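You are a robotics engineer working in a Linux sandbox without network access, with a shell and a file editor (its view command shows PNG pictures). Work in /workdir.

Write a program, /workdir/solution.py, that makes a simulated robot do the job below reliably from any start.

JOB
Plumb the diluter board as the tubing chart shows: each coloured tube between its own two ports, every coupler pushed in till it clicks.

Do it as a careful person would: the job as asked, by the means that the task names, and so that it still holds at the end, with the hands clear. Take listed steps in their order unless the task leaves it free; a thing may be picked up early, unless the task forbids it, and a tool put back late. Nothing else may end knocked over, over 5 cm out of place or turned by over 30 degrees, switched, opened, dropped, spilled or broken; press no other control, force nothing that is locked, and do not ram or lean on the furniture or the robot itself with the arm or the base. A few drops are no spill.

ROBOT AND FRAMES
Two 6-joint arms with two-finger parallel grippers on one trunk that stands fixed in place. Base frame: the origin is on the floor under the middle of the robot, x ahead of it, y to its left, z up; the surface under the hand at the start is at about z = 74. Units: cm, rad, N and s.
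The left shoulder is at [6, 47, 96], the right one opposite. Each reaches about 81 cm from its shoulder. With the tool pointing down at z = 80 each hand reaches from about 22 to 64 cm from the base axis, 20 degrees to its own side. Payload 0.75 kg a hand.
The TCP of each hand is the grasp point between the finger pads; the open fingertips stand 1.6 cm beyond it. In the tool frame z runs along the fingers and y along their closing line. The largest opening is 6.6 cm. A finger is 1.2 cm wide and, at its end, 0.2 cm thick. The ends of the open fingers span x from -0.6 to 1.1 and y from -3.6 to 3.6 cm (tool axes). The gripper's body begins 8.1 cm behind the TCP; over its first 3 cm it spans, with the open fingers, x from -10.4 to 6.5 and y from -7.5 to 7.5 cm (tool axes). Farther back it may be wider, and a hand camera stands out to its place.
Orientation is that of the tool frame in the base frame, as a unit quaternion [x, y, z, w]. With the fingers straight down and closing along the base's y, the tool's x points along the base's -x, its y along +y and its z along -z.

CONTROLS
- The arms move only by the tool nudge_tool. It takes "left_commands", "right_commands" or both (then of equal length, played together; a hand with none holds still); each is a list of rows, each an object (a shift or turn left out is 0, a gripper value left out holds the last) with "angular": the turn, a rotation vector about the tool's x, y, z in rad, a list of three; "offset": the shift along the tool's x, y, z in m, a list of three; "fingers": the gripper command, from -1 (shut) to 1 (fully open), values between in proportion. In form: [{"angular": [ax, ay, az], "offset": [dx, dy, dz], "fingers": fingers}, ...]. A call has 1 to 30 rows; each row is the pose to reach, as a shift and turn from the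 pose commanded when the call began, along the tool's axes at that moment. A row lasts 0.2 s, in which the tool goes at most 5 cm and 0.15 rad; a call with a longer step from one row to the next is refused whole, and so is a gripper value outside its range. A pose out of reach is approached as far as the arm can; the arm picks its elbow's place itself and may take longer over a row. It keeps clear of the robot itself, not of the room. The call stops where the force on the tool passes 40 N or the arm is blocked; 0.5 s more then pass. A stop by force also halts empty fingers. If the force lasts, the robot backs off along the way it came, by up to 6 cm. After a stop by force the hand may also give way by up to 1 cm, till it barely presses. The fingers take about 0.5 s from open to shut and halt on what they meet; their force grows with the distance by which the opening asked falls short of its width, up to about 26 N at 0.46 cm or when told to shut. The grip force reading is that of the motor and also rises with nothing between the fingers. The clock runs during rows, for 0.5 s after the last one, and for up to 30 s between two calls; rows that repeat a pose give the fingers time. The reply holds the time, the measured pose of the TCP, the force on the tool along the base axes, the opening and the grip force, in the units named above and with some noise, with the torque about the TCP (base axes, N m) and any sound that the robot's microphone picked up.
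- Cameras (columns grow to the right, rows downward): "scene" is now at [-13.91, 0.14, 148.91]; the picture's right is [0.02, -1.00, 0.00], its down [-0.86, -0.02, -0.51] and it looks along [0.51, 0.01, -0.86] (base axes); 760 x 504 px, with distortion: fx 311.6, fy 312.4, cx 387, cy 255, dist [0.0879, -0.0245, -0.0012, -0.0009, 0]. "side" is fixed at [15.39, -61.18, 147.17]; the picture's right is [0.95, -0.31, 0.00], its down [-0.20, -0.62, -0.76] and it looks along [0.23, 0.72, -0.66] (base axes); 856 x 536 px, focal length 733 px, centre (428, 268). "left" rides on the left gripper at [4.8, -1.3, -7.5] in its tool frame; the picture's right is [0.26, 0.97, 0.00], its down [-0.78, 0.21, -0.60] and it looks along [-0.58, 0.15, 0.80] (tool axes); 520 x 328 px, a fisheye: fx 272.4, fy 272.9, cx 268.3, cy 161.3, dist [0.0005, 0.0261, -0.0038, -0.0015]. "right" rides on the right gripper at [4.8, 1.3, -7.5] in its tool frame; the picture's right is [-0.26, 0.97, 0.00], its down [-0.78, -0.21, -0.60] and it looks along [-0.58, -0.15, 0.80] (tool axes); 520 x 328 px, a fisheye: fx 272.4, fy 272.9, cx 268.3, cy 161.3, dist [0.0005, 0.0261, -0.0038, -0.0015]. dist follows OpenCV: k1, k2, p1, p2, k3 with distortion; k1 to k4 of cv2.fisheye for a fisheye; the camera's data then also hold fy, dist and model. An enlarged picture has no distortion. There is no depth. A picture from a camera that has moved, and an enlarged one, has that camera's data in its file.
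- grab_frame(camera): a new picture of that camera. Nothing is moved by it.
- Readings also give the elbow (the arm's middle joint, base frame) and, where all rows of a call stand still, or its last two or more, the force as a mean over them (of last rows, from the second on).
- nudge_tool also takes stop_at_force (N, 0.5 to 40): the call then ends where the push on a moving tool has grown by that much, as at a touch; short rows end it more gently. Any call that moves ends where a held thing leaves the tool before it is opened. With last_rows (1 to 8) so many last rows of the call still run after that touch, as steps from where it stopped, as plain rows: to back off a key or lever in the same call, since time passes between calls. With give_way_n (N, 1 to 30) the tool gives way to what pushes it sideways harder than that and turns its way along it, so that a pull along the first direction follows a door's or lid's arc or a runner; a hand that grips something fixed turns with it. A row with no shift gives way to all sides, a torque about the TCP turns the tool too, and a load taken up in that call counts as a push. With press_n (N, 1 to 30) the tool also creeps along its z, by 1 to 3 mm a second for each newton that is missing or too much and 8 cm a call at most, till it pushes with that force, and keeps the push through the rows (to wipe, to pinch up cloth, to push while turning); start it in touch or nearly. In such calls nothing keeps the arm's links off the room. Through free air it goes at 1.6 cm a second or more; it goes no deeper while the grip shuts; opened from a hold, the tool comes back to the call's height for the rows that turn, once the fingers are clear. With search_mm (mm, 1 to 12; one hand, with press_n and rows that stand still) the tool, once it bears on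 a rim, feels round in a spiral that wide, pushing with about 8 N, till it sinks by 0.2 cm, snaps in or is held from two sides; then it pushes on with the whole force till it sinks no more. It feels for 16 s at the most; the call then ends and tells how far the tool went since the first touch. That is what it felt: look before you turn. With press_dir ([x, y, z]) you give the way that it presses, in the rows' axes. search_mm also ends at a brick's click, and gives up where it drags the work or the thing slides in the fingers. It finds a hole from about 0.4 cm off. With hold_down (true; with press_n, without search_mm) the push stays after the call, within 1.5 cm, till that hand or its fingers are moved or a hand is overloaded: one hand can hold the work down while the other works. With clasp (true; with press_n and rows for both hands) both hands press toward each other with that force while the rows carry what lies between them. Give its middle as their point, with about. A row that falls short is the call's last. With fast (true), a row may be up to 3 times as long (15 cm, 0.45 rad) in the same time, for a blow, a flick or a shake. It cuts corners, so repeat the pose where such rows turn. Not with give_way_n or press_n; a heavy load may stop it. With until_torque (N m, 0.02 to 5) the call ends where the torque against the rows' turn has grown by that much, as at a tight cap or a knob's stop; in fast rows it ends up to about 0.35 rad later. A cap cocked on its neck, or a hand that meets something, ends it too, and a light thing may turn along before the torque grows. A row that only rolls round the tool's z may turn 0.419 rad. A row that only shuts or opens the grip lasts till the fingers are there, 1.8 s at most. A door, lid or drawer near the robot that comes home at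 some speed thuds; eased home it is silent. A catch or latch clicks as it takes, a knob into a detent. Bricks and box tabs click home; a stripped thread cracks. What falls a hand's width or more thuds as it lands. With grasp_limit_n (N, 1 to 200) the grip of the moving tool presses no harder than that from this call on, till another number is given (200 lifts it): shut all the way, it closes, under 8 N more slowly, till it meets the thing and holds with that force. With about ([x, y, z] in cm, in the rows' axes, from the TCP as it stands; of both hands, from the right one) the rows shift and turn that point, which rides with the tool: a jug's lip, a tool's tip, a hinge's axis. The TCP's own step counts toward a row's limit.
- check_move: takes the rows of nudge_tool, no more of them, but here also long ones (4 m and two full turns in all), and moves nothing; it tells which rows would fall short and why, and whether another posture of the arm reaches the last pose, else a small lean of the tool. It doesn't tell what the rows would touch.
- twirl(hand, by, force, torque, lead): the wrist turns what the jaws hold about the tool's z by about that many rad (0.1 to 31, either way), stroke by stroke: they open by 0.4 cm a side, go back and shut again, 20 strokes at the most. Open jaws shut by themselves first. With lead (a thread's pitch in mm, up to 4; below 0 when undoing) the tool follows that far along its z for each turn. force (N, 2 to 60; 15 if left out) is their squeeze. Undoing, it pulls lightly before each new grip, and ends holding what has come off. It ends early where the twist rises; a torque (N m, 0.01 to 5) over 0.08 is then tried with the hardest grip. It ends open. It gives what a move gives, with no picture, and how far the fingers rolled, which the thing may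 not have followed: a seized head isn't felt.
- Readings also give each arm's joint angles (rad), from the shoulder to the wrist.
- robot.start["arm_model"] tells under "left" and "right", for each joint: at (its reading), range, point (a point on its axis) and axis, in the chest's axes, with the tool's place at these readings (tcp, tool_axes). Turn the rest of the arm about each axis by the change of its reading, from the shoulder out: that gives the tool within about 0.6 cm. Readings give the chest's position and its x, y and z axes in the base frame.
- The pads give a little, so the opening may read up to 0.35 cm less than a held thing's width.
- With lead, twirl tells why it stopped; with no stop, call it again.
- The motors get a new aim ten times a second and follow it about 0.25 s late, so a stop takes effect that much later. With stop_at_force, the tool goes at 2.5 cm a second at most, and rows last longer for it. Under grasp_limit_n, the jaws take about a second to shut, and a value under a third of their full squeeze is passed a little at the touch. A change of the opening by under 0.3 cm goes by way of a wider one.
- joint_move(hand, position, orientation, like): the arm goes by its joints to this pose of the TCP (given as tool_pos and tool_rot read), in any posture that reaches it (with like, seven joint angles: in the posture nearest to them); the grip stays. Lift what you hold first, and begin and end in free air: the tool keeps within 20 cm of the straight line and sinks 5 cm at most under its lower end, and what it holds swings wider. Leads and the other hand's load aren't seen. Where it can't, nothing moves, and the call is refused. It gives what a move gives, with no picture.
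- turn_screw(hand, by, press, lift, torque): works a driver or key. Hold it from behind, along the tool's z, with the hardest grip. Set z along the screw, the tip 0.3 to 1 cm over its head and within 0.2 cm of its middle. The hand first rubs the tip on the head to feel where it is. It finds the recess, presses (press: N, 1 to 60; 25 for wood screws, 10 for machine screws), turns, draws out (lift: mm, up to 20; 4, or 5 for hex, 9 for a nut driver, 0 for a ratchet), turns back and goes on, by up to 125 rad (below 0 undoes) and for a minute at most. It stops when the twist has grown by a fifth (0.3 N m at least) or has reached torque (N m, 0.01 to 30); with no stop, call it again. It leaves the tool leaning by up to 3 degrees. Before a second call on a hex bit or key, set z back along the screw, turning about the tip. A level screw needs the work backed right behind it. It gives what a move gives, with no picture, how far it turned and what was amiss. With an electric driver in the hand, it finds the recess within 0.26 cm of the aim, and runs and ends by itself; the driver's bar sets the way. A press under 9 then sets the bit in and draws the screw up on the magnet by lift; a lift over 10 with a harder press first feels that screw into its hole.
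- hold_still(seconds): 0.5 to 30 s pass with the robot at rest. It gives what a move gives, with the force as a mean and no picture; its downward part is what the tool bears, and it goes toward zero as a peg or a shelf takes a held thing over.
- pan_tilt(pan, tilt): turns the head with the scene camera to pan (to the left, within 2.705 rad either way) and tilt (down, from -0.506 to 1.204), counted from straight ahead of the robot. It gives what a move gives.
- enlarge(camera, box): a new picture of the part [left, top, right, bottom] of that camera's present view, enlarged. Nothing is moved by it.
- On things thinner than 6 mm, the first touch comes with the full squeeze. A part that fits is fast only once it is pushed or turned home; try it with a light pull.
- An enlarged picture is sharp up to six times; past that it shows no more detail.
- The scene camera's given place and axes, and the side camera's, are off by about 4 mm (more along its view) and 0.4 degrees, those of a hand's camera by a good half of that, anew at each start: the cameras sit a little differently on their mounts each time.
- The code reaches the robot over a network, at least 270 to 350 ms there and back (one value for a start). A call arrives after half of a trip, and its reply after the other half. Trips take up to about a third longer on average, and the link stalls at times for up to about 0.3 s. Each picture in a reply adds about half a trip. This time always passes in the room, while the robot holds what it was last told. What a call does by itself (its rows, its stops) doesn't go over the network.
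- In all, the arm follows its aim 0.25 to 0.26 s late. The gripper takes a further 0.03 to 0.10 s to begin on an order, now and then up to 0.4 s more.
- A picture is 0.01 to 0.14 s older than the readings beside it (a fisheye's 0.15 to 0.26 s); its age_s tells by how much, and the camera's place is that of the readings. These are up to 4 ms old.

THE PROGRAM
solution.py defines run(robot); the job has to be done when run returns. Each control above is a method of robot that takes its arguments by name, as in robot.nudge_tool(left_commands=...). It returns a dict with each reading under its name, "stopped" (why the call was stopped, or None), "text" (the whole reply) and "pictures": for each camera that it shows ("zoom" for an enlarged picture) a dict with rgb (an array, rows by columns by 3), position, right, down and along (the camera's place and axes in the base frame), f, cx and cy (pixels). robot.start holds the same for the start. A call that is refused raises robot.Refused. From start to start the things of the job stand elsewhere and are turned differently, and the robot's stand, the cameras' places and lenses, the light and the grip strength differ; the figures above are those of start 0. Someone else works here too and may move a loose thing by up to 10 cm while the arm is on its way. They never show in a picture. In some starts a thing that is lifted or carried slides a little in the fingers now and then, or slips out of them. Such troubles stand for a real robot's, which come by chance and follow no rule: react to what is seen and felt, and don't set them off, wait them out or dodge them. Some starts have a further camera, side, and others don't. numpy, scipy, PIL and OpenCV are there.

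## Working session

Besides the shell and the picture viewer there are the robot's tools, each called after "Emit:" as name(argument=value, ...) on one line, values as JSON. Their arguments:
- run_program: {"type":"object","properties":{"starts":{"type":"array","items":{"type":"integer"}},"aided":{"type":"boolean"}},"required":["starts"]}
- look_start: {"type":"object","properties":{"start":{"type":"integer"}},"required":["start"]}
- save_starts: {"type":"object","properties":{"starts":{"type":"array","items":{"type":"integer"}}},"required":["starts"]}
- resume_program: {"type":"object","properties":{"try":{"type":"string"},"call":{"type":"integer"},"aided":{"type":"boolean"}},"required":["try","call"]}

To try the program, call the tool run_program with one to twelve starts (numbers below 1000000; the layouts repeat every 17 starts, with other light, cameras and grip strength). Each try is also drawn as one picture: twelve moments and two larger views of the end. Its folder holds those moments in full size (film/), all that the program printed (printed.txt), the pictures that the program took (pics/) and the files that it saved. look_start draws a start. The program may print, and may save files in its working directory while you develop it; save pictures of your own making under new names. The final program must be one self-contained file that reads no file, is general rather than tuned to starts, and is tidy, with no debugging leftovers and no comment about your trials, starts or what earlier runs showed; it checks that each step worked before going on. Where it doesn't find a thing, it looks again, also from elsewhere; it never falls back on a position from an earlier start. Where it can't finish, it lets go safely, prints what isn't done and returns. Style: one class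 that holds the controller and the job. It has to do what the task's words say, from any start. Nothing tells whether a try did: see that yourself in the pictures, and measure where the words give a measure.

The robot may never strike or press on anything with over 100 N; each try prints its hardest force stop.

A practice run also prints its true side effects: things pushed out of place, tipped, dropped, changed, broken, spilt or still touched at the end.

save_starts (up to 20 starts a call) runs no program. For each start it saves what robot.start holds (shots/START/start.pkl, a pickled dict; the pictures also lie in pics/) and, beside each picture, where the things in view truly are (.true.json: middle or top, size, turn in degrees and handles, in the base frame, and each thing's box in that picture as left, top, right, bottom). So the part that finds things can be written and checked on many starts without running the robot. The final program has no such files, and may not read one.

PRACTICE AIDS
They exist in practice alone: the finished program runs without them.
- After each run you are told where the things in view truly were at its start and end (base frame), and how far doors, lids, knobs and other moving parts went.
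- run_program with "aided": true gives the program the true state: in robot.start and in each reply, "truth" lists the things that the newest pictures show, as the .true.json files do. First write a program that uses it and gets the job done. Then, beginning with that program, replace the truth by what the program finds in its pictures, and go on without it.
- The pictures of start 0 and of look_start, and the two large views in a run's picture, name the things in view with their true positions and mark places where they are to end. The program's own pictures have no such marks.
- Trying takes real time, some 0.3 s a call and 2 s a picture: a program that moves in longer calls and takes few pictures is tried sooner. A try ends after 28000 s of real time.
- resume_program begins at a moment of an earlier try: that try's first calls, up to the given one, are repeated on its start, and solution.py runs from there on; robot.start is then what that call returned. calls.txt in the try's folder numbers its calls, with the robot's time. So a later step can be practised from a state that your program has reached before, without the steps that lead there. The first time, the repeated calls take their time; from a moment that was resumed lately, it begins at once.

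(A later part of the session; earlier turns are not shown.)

Emit:
run_program(starts=[3,5,7,8,0,12], aided=true)

```text
start 3: the program ran to its end; ended at 855 s after 378 calls; force stops 0; side effects: none; picture: runs/016_start3/film.png
truly, at the start (base frame, cm): black tube middle [28.6, 7.2, 74.3]; black coupler middle [28.1, 26.2, 74.7], turned 1.0 degrees; black coupler middle [28.7, -11.8, 74.7], turned 1.0 degrees; blue tube middle [32.4, -4.2, 74.3]; blue coupler middle [33.8, 10.8, 74.7], turned -6.0 degrees; blue coupler middle [30.8, -19.1, 74.7], turned -6.0 degrees; green tube middle [38.1, 10.2, 74.4]; green coupler middle [38.8, 23.6, 74.7], turned -4.0 degrees; green coupler middle [37.2, -3.3, 74.7], turned -4.0 degrees; red tube middle [43.8, -13.6, 74.4]; red coupler middle [42.3, -1.2, 74.7], turned 9.0 degrees; red coupler middle [43.7, -26.1, 74.7], turned -4.0 degrees; yellow tube middle [40.6, -2.6, 74.4]; yellow coupler middle [43.8, 9.5, 74.7], turned -15.0 degrees; yellow coupler middle [37.3, -14.6, 74.7], turned -15.0 degrees
truly, at the end (base frame, cm): black tube middle [55.8, -7.0, 87.3]; black coupler middle [51.6, 3.5, 78.7], turned -8.0 degrees; black coupler middle [59.2, -18.0, 78.7], turned -89.0 degrees; blue tube middle [60.1, 13.1, 86.3]; blue coupler middle [59.2, 20.0, 78.7], turned -44.0 degrees; blue coupler middle [60.8, 7.0, 78.7], turned 158.0 degrees; green tube middle [56.7, -4.1, 85.8]; green coupler middle [51.6, -3.0, 78.7], turned -54.0 degrees; green coupler middle [60.8, -5.0, 78.7], turned -131.0 degrees; red tube middle [52.5, 16.0, 85.5]; red coupler middle [52.8, 20.0, 78.7], turned -63.0 degrees; red coupler middle [51.6, 13.0, 78.7], turned -116.0 degrees; yellow tube middle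 [52.4, -13.9, 85.5]; yellow coupler middle [51.6, -11.0, 78.7], turned -16.0 degrees; yellow coupler middle [52.8, -18.0, 78.7], turned -67.0 degrees; thumb nut middle [46.7, -52.8, 82.8], turned -90.0 degrees
All ten couplers clicked home.
t=853 calls=378 pics=117

start 5: the program ran to its end; ended at 720 s after 309 calls; force stops 0; side effects: none; picture: runs/016_start5/film.png
truly, at the start (base frame, cm): black tube middle [30.0, 1.5, 74.3]; black coupler middle [30.6, 20.5, 74.7], turned -2.0 degrees; black coupler middle [29.0, -17.4, 74.7], turned -2.0 degrees; blue tube middle [36.7, -10.4, 74.3]; blue coupler middle [33.0, 4.2, 74.7], turned 14.0 degrees; blue coupler middle [40.2, -25.0, 74.7], turned 14.0 degrees; green tube middle [35.8, 10.7, 74.4]; green coupler middle [35.3, 24.2, 74.7], turned 2.0 degrees; green coupler middle [36.1, -2.8, 74.7], turned 2.0 degrees; red tube middle [40.6, -4.9, 74.4]; red coupler middle [40.8, 7.6, 74.7], turned -1.0 degrees; red coupler middle [40.2, -17.4, 74.7], turned -1.0 degrees; yellow tube middle [43.3, 9.0, 74.4]; yellow coupler middle [41.4, 21.3, 74.7], turned 9.0 degrees; yellow coupler middle [45.1, -3.4, 74.7], turned 9.0 degrees
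truly, at the end (base frame, cm): black tube middle [55.7, -6.8, 87.2]; black coupler middle [51.6, 3.5, 78.7], turned 77.0 degrees; black coupler middle [59.2, -18.0, 78.7], turned -91.0 degrees; blue tube middle [60.3, 13.1, 86.3]; blue coupler middle [59.2, 20.0, 78.7], turned -43.0 degrees; blue coupler middle [60.8, 7.0, 78.7], turned 163.0 degrees; green tube middle [56.6, -4.0, 85.9]; green coupler middle [51.6, -3.0, 78.7], turned -54.0 degrees; green coupler middle [60.8, -5.0, 78.7], turned -110.0 degrees; red tube middle [52.4, 16.0, 85.5]; red coupler middle [52.8, 20.0, 78.7], turned -65.0 degrees; red coupler middle [51.6, 13.0, 78.7], turned -132.0 degrees; yellow tube middle [52.3, -13.9, 85.5]; yellow coupler middle [51.6, -11.0, 78.7], turned 13.0 degrees; yellow coupler middle [52.8, -18.0, 78.7], turned -68.0 degrees; thumb nut middle [46.7, -52.8, 82.8], turned -90.0 degrees
All ten couplers clicked home.
t=718 calls=309 pics=103

start 7: the program ran to its end; ended at 2676 s after 1096 calls; force stops 4, the hardest at 42 N; side effects: none; picture: runs/016_start7/film.png
truly, at the start (base frame, cm): black tube middle [24.9, -0.2, 74.3]; black coupler middle [24.9, 18.8, 74.7], turned -1.0 degrees; black coupler middle [24.5, -19.2, 74.7], turned -1.0 degrees; blue tube middle [40.2, -12.6, 74.3]; blue coupler middle [41.3, 2.3, 74.7], turned -6.0 degrees; blue coupler middle [39.1, -27.6, 74.7], turned -4.0 degrees; green tube middle [34.5, 11.6, 74.6]; green coupler middle [39.1, 24.3, 74.7], turned -22.0 degrees; green coupler middle [29.3, -0.9, 74.7], turned 159.0 degrees; red tube middle [35.2, -9.5, 74.4]; red coupler middle [35.8, 3.0, 74.7], turned -3.0 degrees; red coupler middle [34.5, -22.0, 74.7], turned -3.0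 degrees; yellow tube middle [34.9, 11.7, 74.4]; yellow coupler middle [31.7, 23.8, 74.7], turned 15.0 degrees; yellow coupler middle [37.9, -0.4, 74.7], turned 14.0 degrees; crusted mirror middle [52.5, -40.0, 76.0], turned -90.0 degrees
truly, at the end (base frame, cm): black tube middle [18.9, -8.3, 68.5]; black coupler middle [32.0, -2.0, 74.8], turned -68.0 degrees; black coupler middle [16.4, -9.5, 52.8], turned 176.0 degrees; blue tube middle [51.2, 11.8, 84.4]; blue coupler middle [54.2, 20.0, 78.7], turned 46.0 degrees; blue coupler middle [49.0, 1.9, 77.1], turned 152.0 degrees; green tube middle [51.8, -2.2, 85.5]; green coupler middle [46.6, -3.0, 78.9], turned 39.0 degrees; green coupler middle [55.8, -5.0, 78.8], turned 156.0 degrees; red tube middle [47.3, 16.0, 85.5]; red coupler middle [47.8, 20.0, 78.7], turned -83.0 degrees; red coupler middle [46.6, 13.0, 78.7], turned -136.0 degrees; yellow tube middle [45.1, -16.9, 83.5]; yellow coupler middle [46.6, -11.0, 78.7], turned -7.0 degrees; yellow coupler middle [44.5, -18.2, 76.8], turned 178.0 degrees; thumb nut middle [41.7, -52.8, 82.8], turned -90.0 degrees
Not plugged in: filter in, capillary out, mixer A, mixer B
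t=2676 calls=1096 pics=377

start 8: the program ran to its end; ended at 1208 s after 490 calls; force stops 0; side effects: none; picture: runs/016_start8/film.png
truly, at the start (base frame, cm): black tube middle [28.6, -6.7, 74.3]; black coupler middle [29.1, 12.3, 74.7], turned -2.0 degrees; black coupler middle [27.7, -25.7, 74.7], turned -2.0 degrees; blue tube middle [35.2, -12.6, 74.3]; blue coupler middle [32.5, 2.2, 74.7], turned 10.0 degrees; blue coupler middle [37.7, -27.4, 74.7], turned 10.0 degrees; green tube middle [40.6, 6.8, 74.4]; green coupler middle [44.3, 19.8, 74.7], turned -17.0 degrees; green coupler middle [36.6, -6.1, 74.7], turned -16.0 degrees; red tube middle [40.9, -7.4, 74.6]; red coupler middle [36.4, 4.3, 74.7], turned 9.0 degrees; red coupler middle [44.8, -19.2, 74.7], turned 17.0 degrees; yellow tube middle [43.2, 0.1, 74.6]; yellow coupler middle [40.1, 12.2, 74.7], turned 3.0 degrees; yellow coupler middle [46.0, -12.1, 74.7], turned 13.0 degrees
truly, at the end (base frame, cm): black tube middle [58.5, -10.6, 85.3]; black coupler middle [51.6, -1.5, 78.7], turned 59.0 degrees; black coupler middle [59.2, -23.0, 78.7], turned -90.0 degrees; blue tube middle [60.2, 8.3, 86.4]; blue coupler middle [59.2, 15.0, 78.7], turned -50.0 degrees; blue coupler middle [60.8, 2.0, 78.7], turned -167.0 degrees; green tube middle [55.6, -11.5, 84.2]; green coupler middle [51.6, -7.9, 78.7], turned -57.0 degrees; green coupler middle [60.8, -10.0, 78.7], turned -65.0 degrees; red tube middle [51.6, 11.1, 85.4]; red coupler middle [52.8, 15.0, 78.7], turned -160.0 degrees; red coupler middle [51.6, 8.0, 78.7], turned 6.0 degrees; yellow tube middle [53.4, -17.8, 83.8]; yellow coupler middle [51.6, -15.9, 78.7], turned -175.0 degrees; yellow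 coupler middle [52.8, -23.0, 78.7], turned 81.0 degrees; thumb nut middle [46.7, -57.8, 82.8], turned -90.0 degrees
All ten couplers clicked home.
t=1207 calls=490 pics=160

start 0: the program ran to its end; ended at 701 s after 330 calls; force stops 0; side effects: none; picture: runs/016_start0/film.png
truly, at the start (base frame, cm): black tube middle [24.9, 11.6, 74.3]; black coupler middle [25.8, 30.6, 74.7], turned -3.0 degrees; black coupler middle [23.7, -7.3, 74.7], turned -3.0 degrees; blue tube middle [28.3, 4.3, 74.3]; blue coupler middle [27.8, 19.3, 74.7], turned 1.0 degrees; blue coupler middle [28.6, -10.7, 74.7], turned 1.0 degrees; green tube middle [32.4, 15.4, 74.4]; green coupler middle [34.0, 28.8, 74.7], turned -7.0 degrees; green coupler middle [30.6, 2.0, 74.7], turned -7.0 degrees; red tube middle [38.2, -5.2, 74.4]; red coupler middle [35.9, 7.1, 74.7], turned 10.0 degrees; red coupler middle [40.4, -17.5, 74.7], turned 10.0 degrees; yellow tube middle [40.1, 10.0, 74.4]; yellow coupler middle [39.7, 22.5, 74.7], turned 1.0 degrees; yellow coupler middle [40.3, -2.5, 74.7], turned 1.0 degrees
truly, at the end (base frame, cm): black tube middle [50.8, -2.4, 87.2]; black coupler middle [46.6, 8.5, 78.7], turned -55.0 degrees; black coupler middle [54.2, -13.0, 78.7], turned -172.0 degrees; blue tube middle [55.1, 18.1, 86.3]; blue coupler middle [54.2, 25.0, 78.7], turned -63.0 degrees; blue coupler middle [55.8, 12.0, 78.7], turned 160.0 degrees; green tube middle [51.6, 1.0, 85.9]; green coupler middle [46.6, 2.1, 78.7], turned -67.0 degrees; green coupler middle [55.8, 0.0, 78.7], turned -122.0 degrees; red tube middle [47.2, 21.0, 85.5]; red coupler middle [47.8, 25.0, 78.7], turned -78.0 degrees; red coupler middle [46.6, 18.0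, 78.7], turned -110.0 degrees; yellow tube middle [47.6, -10.0, 85.5]; yellow coupler middle [46.6, -6.0, 78.7], turned -7.0 degrees; yellow coupler middle [47.8, -13.0, 78.7], turned -131.0 degrees; thumb nut middle [41.7, -47.8, 82.8], turned -90.0 degrees
All ten couplers clicked home.
t=699 calls=330 pics=109

start 12: the program ran to its end; ended at 785 s after 348 calls; force stops 0; side effects: none; picture: runs/016_start12/film.png
truly, at the start (base frame, cm): black tube middle [29.5, -7.5, 74.3]; black coupler middle [28.4, 11.5, 74.7], turned 3.0 degrees; black coupler middle [30.2, -26.5, 74.7], turned 3.0 degrees; blue tube middle [33.7, -1.9, 74.3]; blue coupler middle [32.8, 13.0, 74.7], turned 3.0 degrees; blue coupler middle [34.4, -16.9, 74.7], turned 3.0 degrees; green tube middle [37.0, 3.9, 74.4]; green coupler middle [36.9, 17.4, 74.7], turned 0.0 degrees; green coupler middle [36.9, -9.6, 74.7], turned 0.0 degrees; red tube middle [43.4, -11.4, 74.4]; red coupler middle [40.6, 0.8, 74.7], turned 13.0 degrees; red coupler middle [46.2, -23.6, 74.7], turned 13.0 degrees; yellow tube middle [43.9, 7.7, 74.4]; yellow coupler middle [43.0, 20.1, 74.7], turned 4.0 degrees; yellow coupler middle [44.7, -4.8, 74.7], turned 4.0 degrees; tubing chart middle [77.1, 2.2, 87.3], turned -84.0 degrees
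truly, at the end (base frame, cm): black tube middle [55.7, -6.9, 87.2]; black coupler middle [51.6, 3.5, 78.7], turned 65.0 degrees; black coupler middle [59.2, -18.0, 78.7], turned -91.0 degrees; blue tube middle [60.1, 13.1, 86.3]; blue coupler middle [59.2, 20.0, 78.7], turned -48.0 degrees; blue coupler middle [60.8, 7.0, 78.7], turned 156.0 degrees; green tube middle [56.5, -4.2, 85.9]; green coupler middle [51.6, -3.0, 78.7], turned -57.0 degrees; green coupler middle [60.8, -5.1, 78.7], turned -119.0 degrees; red tube middle [52.2, 16.0, 85.5]; red coupler middle [52.8, 20.0, 78.7], turned -70.0 degrees; red coupler middle [51.6, 13.0, 78.7], turned -110.0 degrees; yellow tube middle [52.3, -13.9, 85.5]; yellow coupler middle [51.6, -11.0, 78.7], turned 29.0 degrees; yellow coupler middle [52.8, -18.0, 78.7], turned -72.0 degrees; thumb nut middle [46.7, -52.8, 82.8], turned -90.0 degrees
All ten couplers clicked home.
t=782 calls=348 pics=113
```

```bash
cd /workdir; python dev/s.py 016_start7,016_start8,016_start3 | cut -c1-220
```

```text
===== 016_start7
43 #17 green 15.3 l a52 -12,23>valve in h-90: L L L H [snap]
135 #65 green 2.4 r a52 -16,-16>filter out h80: L H [snap]
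217 #104 blue 22.5 r a52 -12,-28>filter in h70: L [stopped in row 3 (right hand): the force on the tool passed its limit ](none) DELIVER-FAIL putdown [stopped in row 4 (right hand): the force on the tool passed its limit
312 #144 blue NOPLAN: NOT-SEEN
316 #146 blue 45.7 l a115 -10,15>-23,13 h-20: L H [snap] SEARCH
433 #191 blue NOPLAN: NOT-SEEN
433 #192 black 4.4 r a52 -26,-20>mixer A h80: PICK-FAIL
484 #217 black 6.9 r a52 -26,-20>mixer A h80: PICK-FAIL
535 #242 black 6.8 l a90 -26,18>-15,18 h73: putdown
598 #265 black 2.7 r a52 -26,-18>mixer A h70: NO-PORT DELIVER-FAIL putdown
677 #301 black 6.1 r a52 -23,-17>mixer A h100: NO-PORT DELIVER-FAIL putdown
765 #339 black 10.4 r a52 -28,-12>capillary out h10: NOT-SEEN
780 #344 yellow 10.6 l a52 -19,22>valve out h-30: L H [snap]
834 #366 yellow 0.4 r a52 -2,-29>mixer B h100: NO-PORT DELIVER-FAIL putdown
917 #403 yellow 5.1 r a52 -7,-23>mixer B h0: PICK-FAIL
973 #425 yellow 5.9 r a52 -9,-22>mixer B h0: L(none) DELIVER-FAIL putdown SEARCH
1121 #485 yellow 2.8 r a52 -8,-25>mixer B h70: L L L L L DELIVER-FAIL putdown SEARCH
1546 #710 yellow NOPLAN: NOT-SEEN
1546 #711 red 15.0 l a90 -15,2>-19,18 h94: putdown
1590 #725 red 10.9 l a52 -18,18>splitter B h-110: L H [snap]
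1652 #750 red 0.7 l a52 -12,4>capillary in h20: L H [snap] SEARCH
1768 #799 blue NOPLAN: NOT-SEEN SEARCH
1818 #816 blue NOPLAN: NOT-SEEN SEARCH
1868 #833 yellow NOPLAN: NOT-SEEN SEARCH
1918 #850 yellow NOPLAN: NOT-SEEN SEARCH
1969 #867 black 12.7 r a52 -27,-5>capillary out h10: NOT-SEEN SEARCH
2035 #888 black 16.5 r a52 -26,-8>capillary out h10: NOT-SEEN SEARCH
2100 #909 black 15.1 r a52 -27,-5>capillary out h10: NOT-SEEN SEARCH
2166 #930 black 18.8 r a52 -26,-8>capillary out h10: NOT-SEEN SEARCH
2232 #951 black 17.7 r a52 -28,-5>capillary out h10: NOT-SEEN SEARCH
2297 #972 black 21.0 r a52 -26,-8>capillary out h10: NOT-SEEN SEARCH
2363 #994 blue NOPLAN: NOT-SEEN SEARCH
2412 #1011 yellow NOPLAN: NOT-SEEN SEARCH
2463 #1028 black 20.2 r a52 -27,-5>capillary out h10: NOT-SEEN SEARCH
2529 #1049 black 24.1 r a52 -26,-8>capillary out h10: NOT-SEEN SEARCH
2595 #1070 black 22.7 r a52 -27,-5>capillary out h10: NOT-SEEN SEARCH
2661 #1091 black 26.1 r a52 -26,-8>capillary out h10: NOT-SEEN
2675.7 END 6 seated
===== 016_start8
45 #17 green 11.4 l a52 -12,24>valve in h-80: L H [snap]
102 #40 green 3.0 r a52 -14,-19>filter out h80: PICK-FAIL
143 #56 green 2.5 r a52 -14,-21>filter out h70: PICK-FAIL
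187 #73 green 2.5 r a52 -14,-21>filter out h70: [stopped in row 4 (right hand): the held thing left the tool stopped in] DELIVER-FAIL
231 #92 green 6.3 r a52 -15,-21>filter out h70: DELIVER-FAIL putdown [stopped in row 4 (right hand): the held thing left the tool stopped in]
283 #116 green 8.1 r a52 -13,-21>filter out h80: PICK-FAIL
321 #132 blue 10.0 l a90 -24,6>-23,18 h96: NOT-SEEN
359 #140 blue 10.0 l a90 -24,6>-23,18 h96: putdown
426 #159 blue 6.4 l a52 -22,18>splitter A h-70: L H [snap]
489 #188 blue 5.7 r a52 -10,3>filter in h20: PICK-FAIL
514 #197 blue 8.1 r a52 -10,3>filter in h20: PICK-FAIL
536 #205 blue 9.7 l a52 -10,3>filter in h-10: L H [snap]
594 #231 black 1.9 r a52 -28,-21>mixer A h70: L H [snap]
655 #258 black 1.3 r a52 -16,2>capillary out h10: L H [snap]
723 #288 yellow 18.2 r a90 -6,-26>-23,-18 h-103: lost lost lost lost NO-PORT DELIVER-FAIL putdown
808 #317 yellow 6.9 r a52 -6,-26>mixer B h60: L H [snap]
865 #342 yellow 8.4 r a52 -9,-4>valve out h-20: L H [snap]
932 #372 red 8.0 l a115 -22,5>-19,18 h-97: putdown
972 #384 red 4.4 l a52 -19,18>splitter B h-90: L H [snap]
1026 #408 red 6.7 l a52 -9,4>capillary in h-0: L H [snap]
1082 #436 green 21.7 r a52 -10,-23>filter out h90: L H [snap]
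1207.0 END 10 seated
===== 016_start3
45 #17 blue 6.4 l a90 -22,10>-23,18 h86: putdown
90 #34 blue 3.6 l a52 -23,18>splitter A h-70: L H [snap]
154 #63 blue 3.1 l a52 -14,5>filter in h0: L H [snap]
226 #97 green 8.8 l a52 -17,23>valve in h-80: L H [snap]
283 #122 green 3.5 r a52 -12,-20>filter out h70: L H [snap]
334 #146 black 4.3 r a52 -28,-13>mixer A h70: L H [snap]
391 #172 black 7.9 l a52 -14,2>capillary out h-80: PICK-FAIL
418 #183 black 7.8 l a52 -15,4>capillary out h-80: L H [snap]
505 #226 yellow 7.8 l a90 -13,8>-23,8 h100: putdown
548 #238 yellow 3.7 r a52 -19,-17>mixer B h90: L H [snap]
622 #274 yellow 1.6 r a52 -9,-3>valve out h-10: L H [snap]
676 #300 red 8.9 l a115 -14,-3>-15,18 h-87: putdown
721 #313 red 5.1 l a52 -15,18>splitter B h-90: L H [snap]
781 #340 red 1.2 l a52 -8,3>capillary in h10: L H [snap]
853.1 END 10 seated
```

View /workdir/runs/016_start7/film.png

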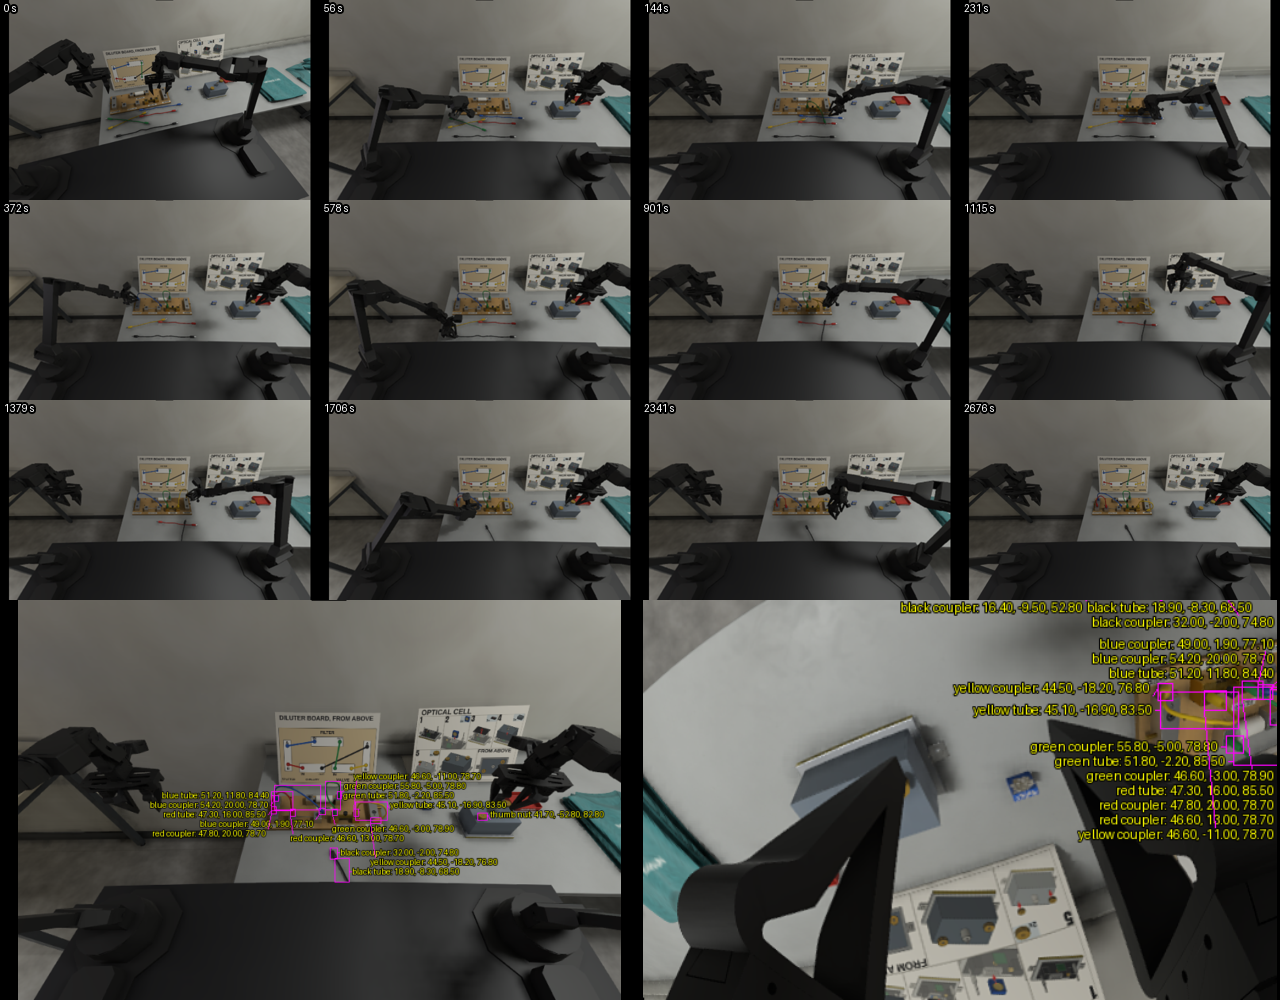

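```bash
cd /workdir; wc src/*; cat src/a_geom.py
```

```text
  181   829  6456 src/a_geom.py
  454  2863 22704 src/b_vision.py
  148   970  6824 src/c_plan.py
  785  4743 42309 src/d_job.py
 1568  9405 78293 total
"""Plumb the diluter board as its tubing chart shows.

Lengths are in cm and angles in rad. A pose is a 4 x 4 matrix in the base frame. A coupler is
a pair (centre, axis), its axis pointing from the tube to the steel stem.
"""
import functools
import itertools

import cv2
import numpy as np
from scipy.optimize import linear_sum_assignment
from scipy.spatial import cKDTree
from scipy.spatial.distance import cdist
from scipy.spatial.transform import Rotation

UP = np.array([0.0, 0.0, 1.0])
SIDE = {"left": 1, "right": -1}
TABLE_Z = 74.0

# The board, in its own frame (x away from the robot, y to the left, z as in the base frame).
PORTS = {
    "splitter A": (3.2, 19.0), "splitter B": (-3.2, 19.0),
    "filter in": (4.8, 6.0), "filter out": (4.8, -6.0),
    "capillary in": (-4.4, 12.0), "capillary out": (-4.4, 2.5),
    "valve in": (-4.4, -4.0), "valve out": (-4.4, -12.0),
    "mixer A": (3.2, -19.0), "mixer B": (-3.2, -19.0),
}
PORT_XY = np.array(list(PORTS.values()))
PLATE_Z, PORT_Z = 75.2, 78.1
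RING_RADIUS, RING_HEIGHT, HOLE_RIM = 0.83, 0.04, 0.41


# ---------------------------------------------------------------- geometry

def unit(vector):
    vector = np.asarray(vector, float)
    return vector / np.linalg.norm(vector, axis=-1, keepdims=True)


def distance(a, b):
    return float(np.linalg.norm(np.subtract(a, b)))


def angle_between(a, b):
    return float(np.arccos(np.clip(unit(a) @ unit(b), -1, 1)))


def level(heading):
    return np.array([np.cos(heading), np.sin(heading), 0.0])


def heading_of(vector):
    return float(np.arctan2(vector[1], vector[0]))


def wrapped(angle):
    return (angle + np.pi) % (2 * np.pi) - np.pi


def turn(rotvec):
    return cv2.Rodrigues(np.asarray(rotvec, float))[0]


def rotvec_of(pose):
    return Rotation.from_matrix(pose[:3, :3]).as_rotvec()


def axes(z, x):
    """The rotation with this z axis whose x axis is nearest to x."""
    z = unit(z)
    x = unit(x - z * np.dot(x, z))
    return np.column_stack([x, np.cross(z, x), z])


def pose_of(position, rotation):
    pose = np.eye(4)
    pose[:3, :3], pose[:3, 3] = rotation, position
    return pose


def shifted(pose, shift):
    return pose_of(pose[:3, 3] + shift, pose[:3, :3])


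def inverse(pose):
    return pose_of(-pose[:3, :3].T @ pose[:3, 3], pose[:3, :3].T)


def carry(pose, points):
    return np.asarray(points, float) @ pose[:3, :3].T + pose[:3, 3]


def straight(start, end, stride=3.0, swing=0.1):
    """Evenly spaced poses from start (left out) to end."""
    shift, spin = end[:3, 3] - start[:3, 3], rotvec_of(inverse(start) @ end)
    count = int(max(np.linalg.norm(shift) / stride, np.linalg.norm(spin) / swing)) + 1
    return [pose_of(start[:3, 3] + shift * part, start[:3, :3] @ turn(spin * part))
            for part in np.arange(1, count + 1) / count]


# ---------------------------------------------------------------- the arms

UPPER_ARM, FOREARM, HAND = np.hypot(30, 6), 30.0, 20.0
ELBOW_OFFSET = np.arctan2(6, 30)
FLANGE = np.array([[0.0, 0, 1], [0, 1, 0], [-1, 0, 0]])
JOINTS_LOW = np.array([-2.9, -1.7, 0.15, -2.85, 0.25, -2.9])
JOINTS_HIGH = np.array([2.9, 1.17, 2.95, 2.85, 2.1, 2.9])
STIFFNESS = np.array([8e3, 21e3, 16e3, 13e3, 17e3, 2e3])        # N cm per rad
PLAY = np.array([0.002, 0.013, 0.006, 0.006, 0.004, 0.002])     # each joint's lag from friction
MOST_TRIM = np.array([0.015, 0.012, 0.015, 0.02, 0.015, 0.03])


def shoulder(hand):
    return np.array([6.0, 47.0 * SIDE[hand], 96.0])


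def tool_at(hand, joints):
    """Forward kinematics."""
    sign = -SIDE[hand]
    swivel = turn([0, 0, sign * joints[0]])
    elbow = shoulder(hand) + swivel @ turn([0, joints[1] + ELBOW_OFFSET, 0]) @ UP * UPPER_ARM
    forearm = swivel @ turn([0, joints[1] + joints[2] - np.pi / 2, 0])
    flange = (forearm @ turn([sign * joints[3], 0, 0]) @ turn([0, joints[4], 0])
              @ turn([sign * joints[5], 0, 0]))
    return pose_of(elbow + forearm[:, 0] * FOREARM + flange[:, 0] * HAND, flange @ FLANGE)


def joints_for(hand, pose):
    """Inverse kinematics, elbow up and wrist unflipped; beyond reach the arm is stretched."""
    sign = -SIDE[hand]
    wrist = pose[:3, 3] - pose[:3, 2] * HAND - shoulder(hand)
    span = np.linalg.norm(wrist)
    swivel, rise = heading_of(wrist), np.arcsin(wrist[2] / span)
    difference = UPPER_ARM ** 2 - FOREARM ** 2
    upper = rise + np.arccos(np.clip((span ** 2 + difference) / (2 * UPPER_ARM * span), -1, 1))
    fore = np.arccos(np.clip((span ** 2 - difference) / (2 * FOREARM * span), -1, 1)) - rise
    lift = np.pi / 2 - upper - ELBOW_OFFSET
    rest = (turn([0, 0, swivel]) @ turn([0, fore, 0])).T @ pose[:3, :3] @ FLANGE.T
    return np.array([sign * swivel, lift, fore + np.pi / 2 - lift,
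                     sign * np.arctan2(rest[1, 0], -rest[2, 0]),
                     np.arccos(np.clip(rest[0, 0], -1, 1)),
                     sign * np.arctan2(rest[0, 1], rest[0, 2])])


def yielding(hand, joints, point, forces):
    """How far the soft joints must be led to make a point of the tool bear with these forces."""
    levers = [carry(tool_at(hand, joints + nudge), point) - carry(tool_at(hand, joints), point)
              for nudge in np.eye(6) * 1e-4]
    return np.asarray(forces) @ np.transpose(levers) * 1e4 / STIFFNESS


# ---------------------------------------------------------------- cameras

def camera_pose(picture):
    left, _, right = np.linalg.svd(
        np.column_stack([picture["right"], picture["down"], picture["along"]]))
    return pose_of(picture["position"], left @ right)


def project(picture, points):
    """Pixels of base-frame points, as the picture would show them without distortion."""
    local = carry(picture["view"], points)
    depth = np.maximum(local[..., 2:], 0.1)
    return local[..., :2] / depth * picture["f"] + [picture["cx"], picture["cy"]]


def sight(picture, pixels):
    """Unit directions, in the base frame, in which the camera sees these pixels."""
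    flat = (np.asarray(pixels, float) - [picture["cx"], picture["cy"]]) / picture["f"]
    local = np.concatenate([flat, np.ones_like(flat[..., :1])], axis=-1)
    return unit(local @ picture["view"][:3, :3])


def at_height(picture, pixels, z):
    rays = sight(picture, pixels)
    return picture["eye"] + rays * (z - picture["eye"][2]) / rays[..., 2:]


def sample(image, pixels):
    return cv2.remap(image, pixels.astype(np.float32), None, cv2.INTER_LINEAR,
                     borderMode=cv2.BORDER_REPLICATE)
```

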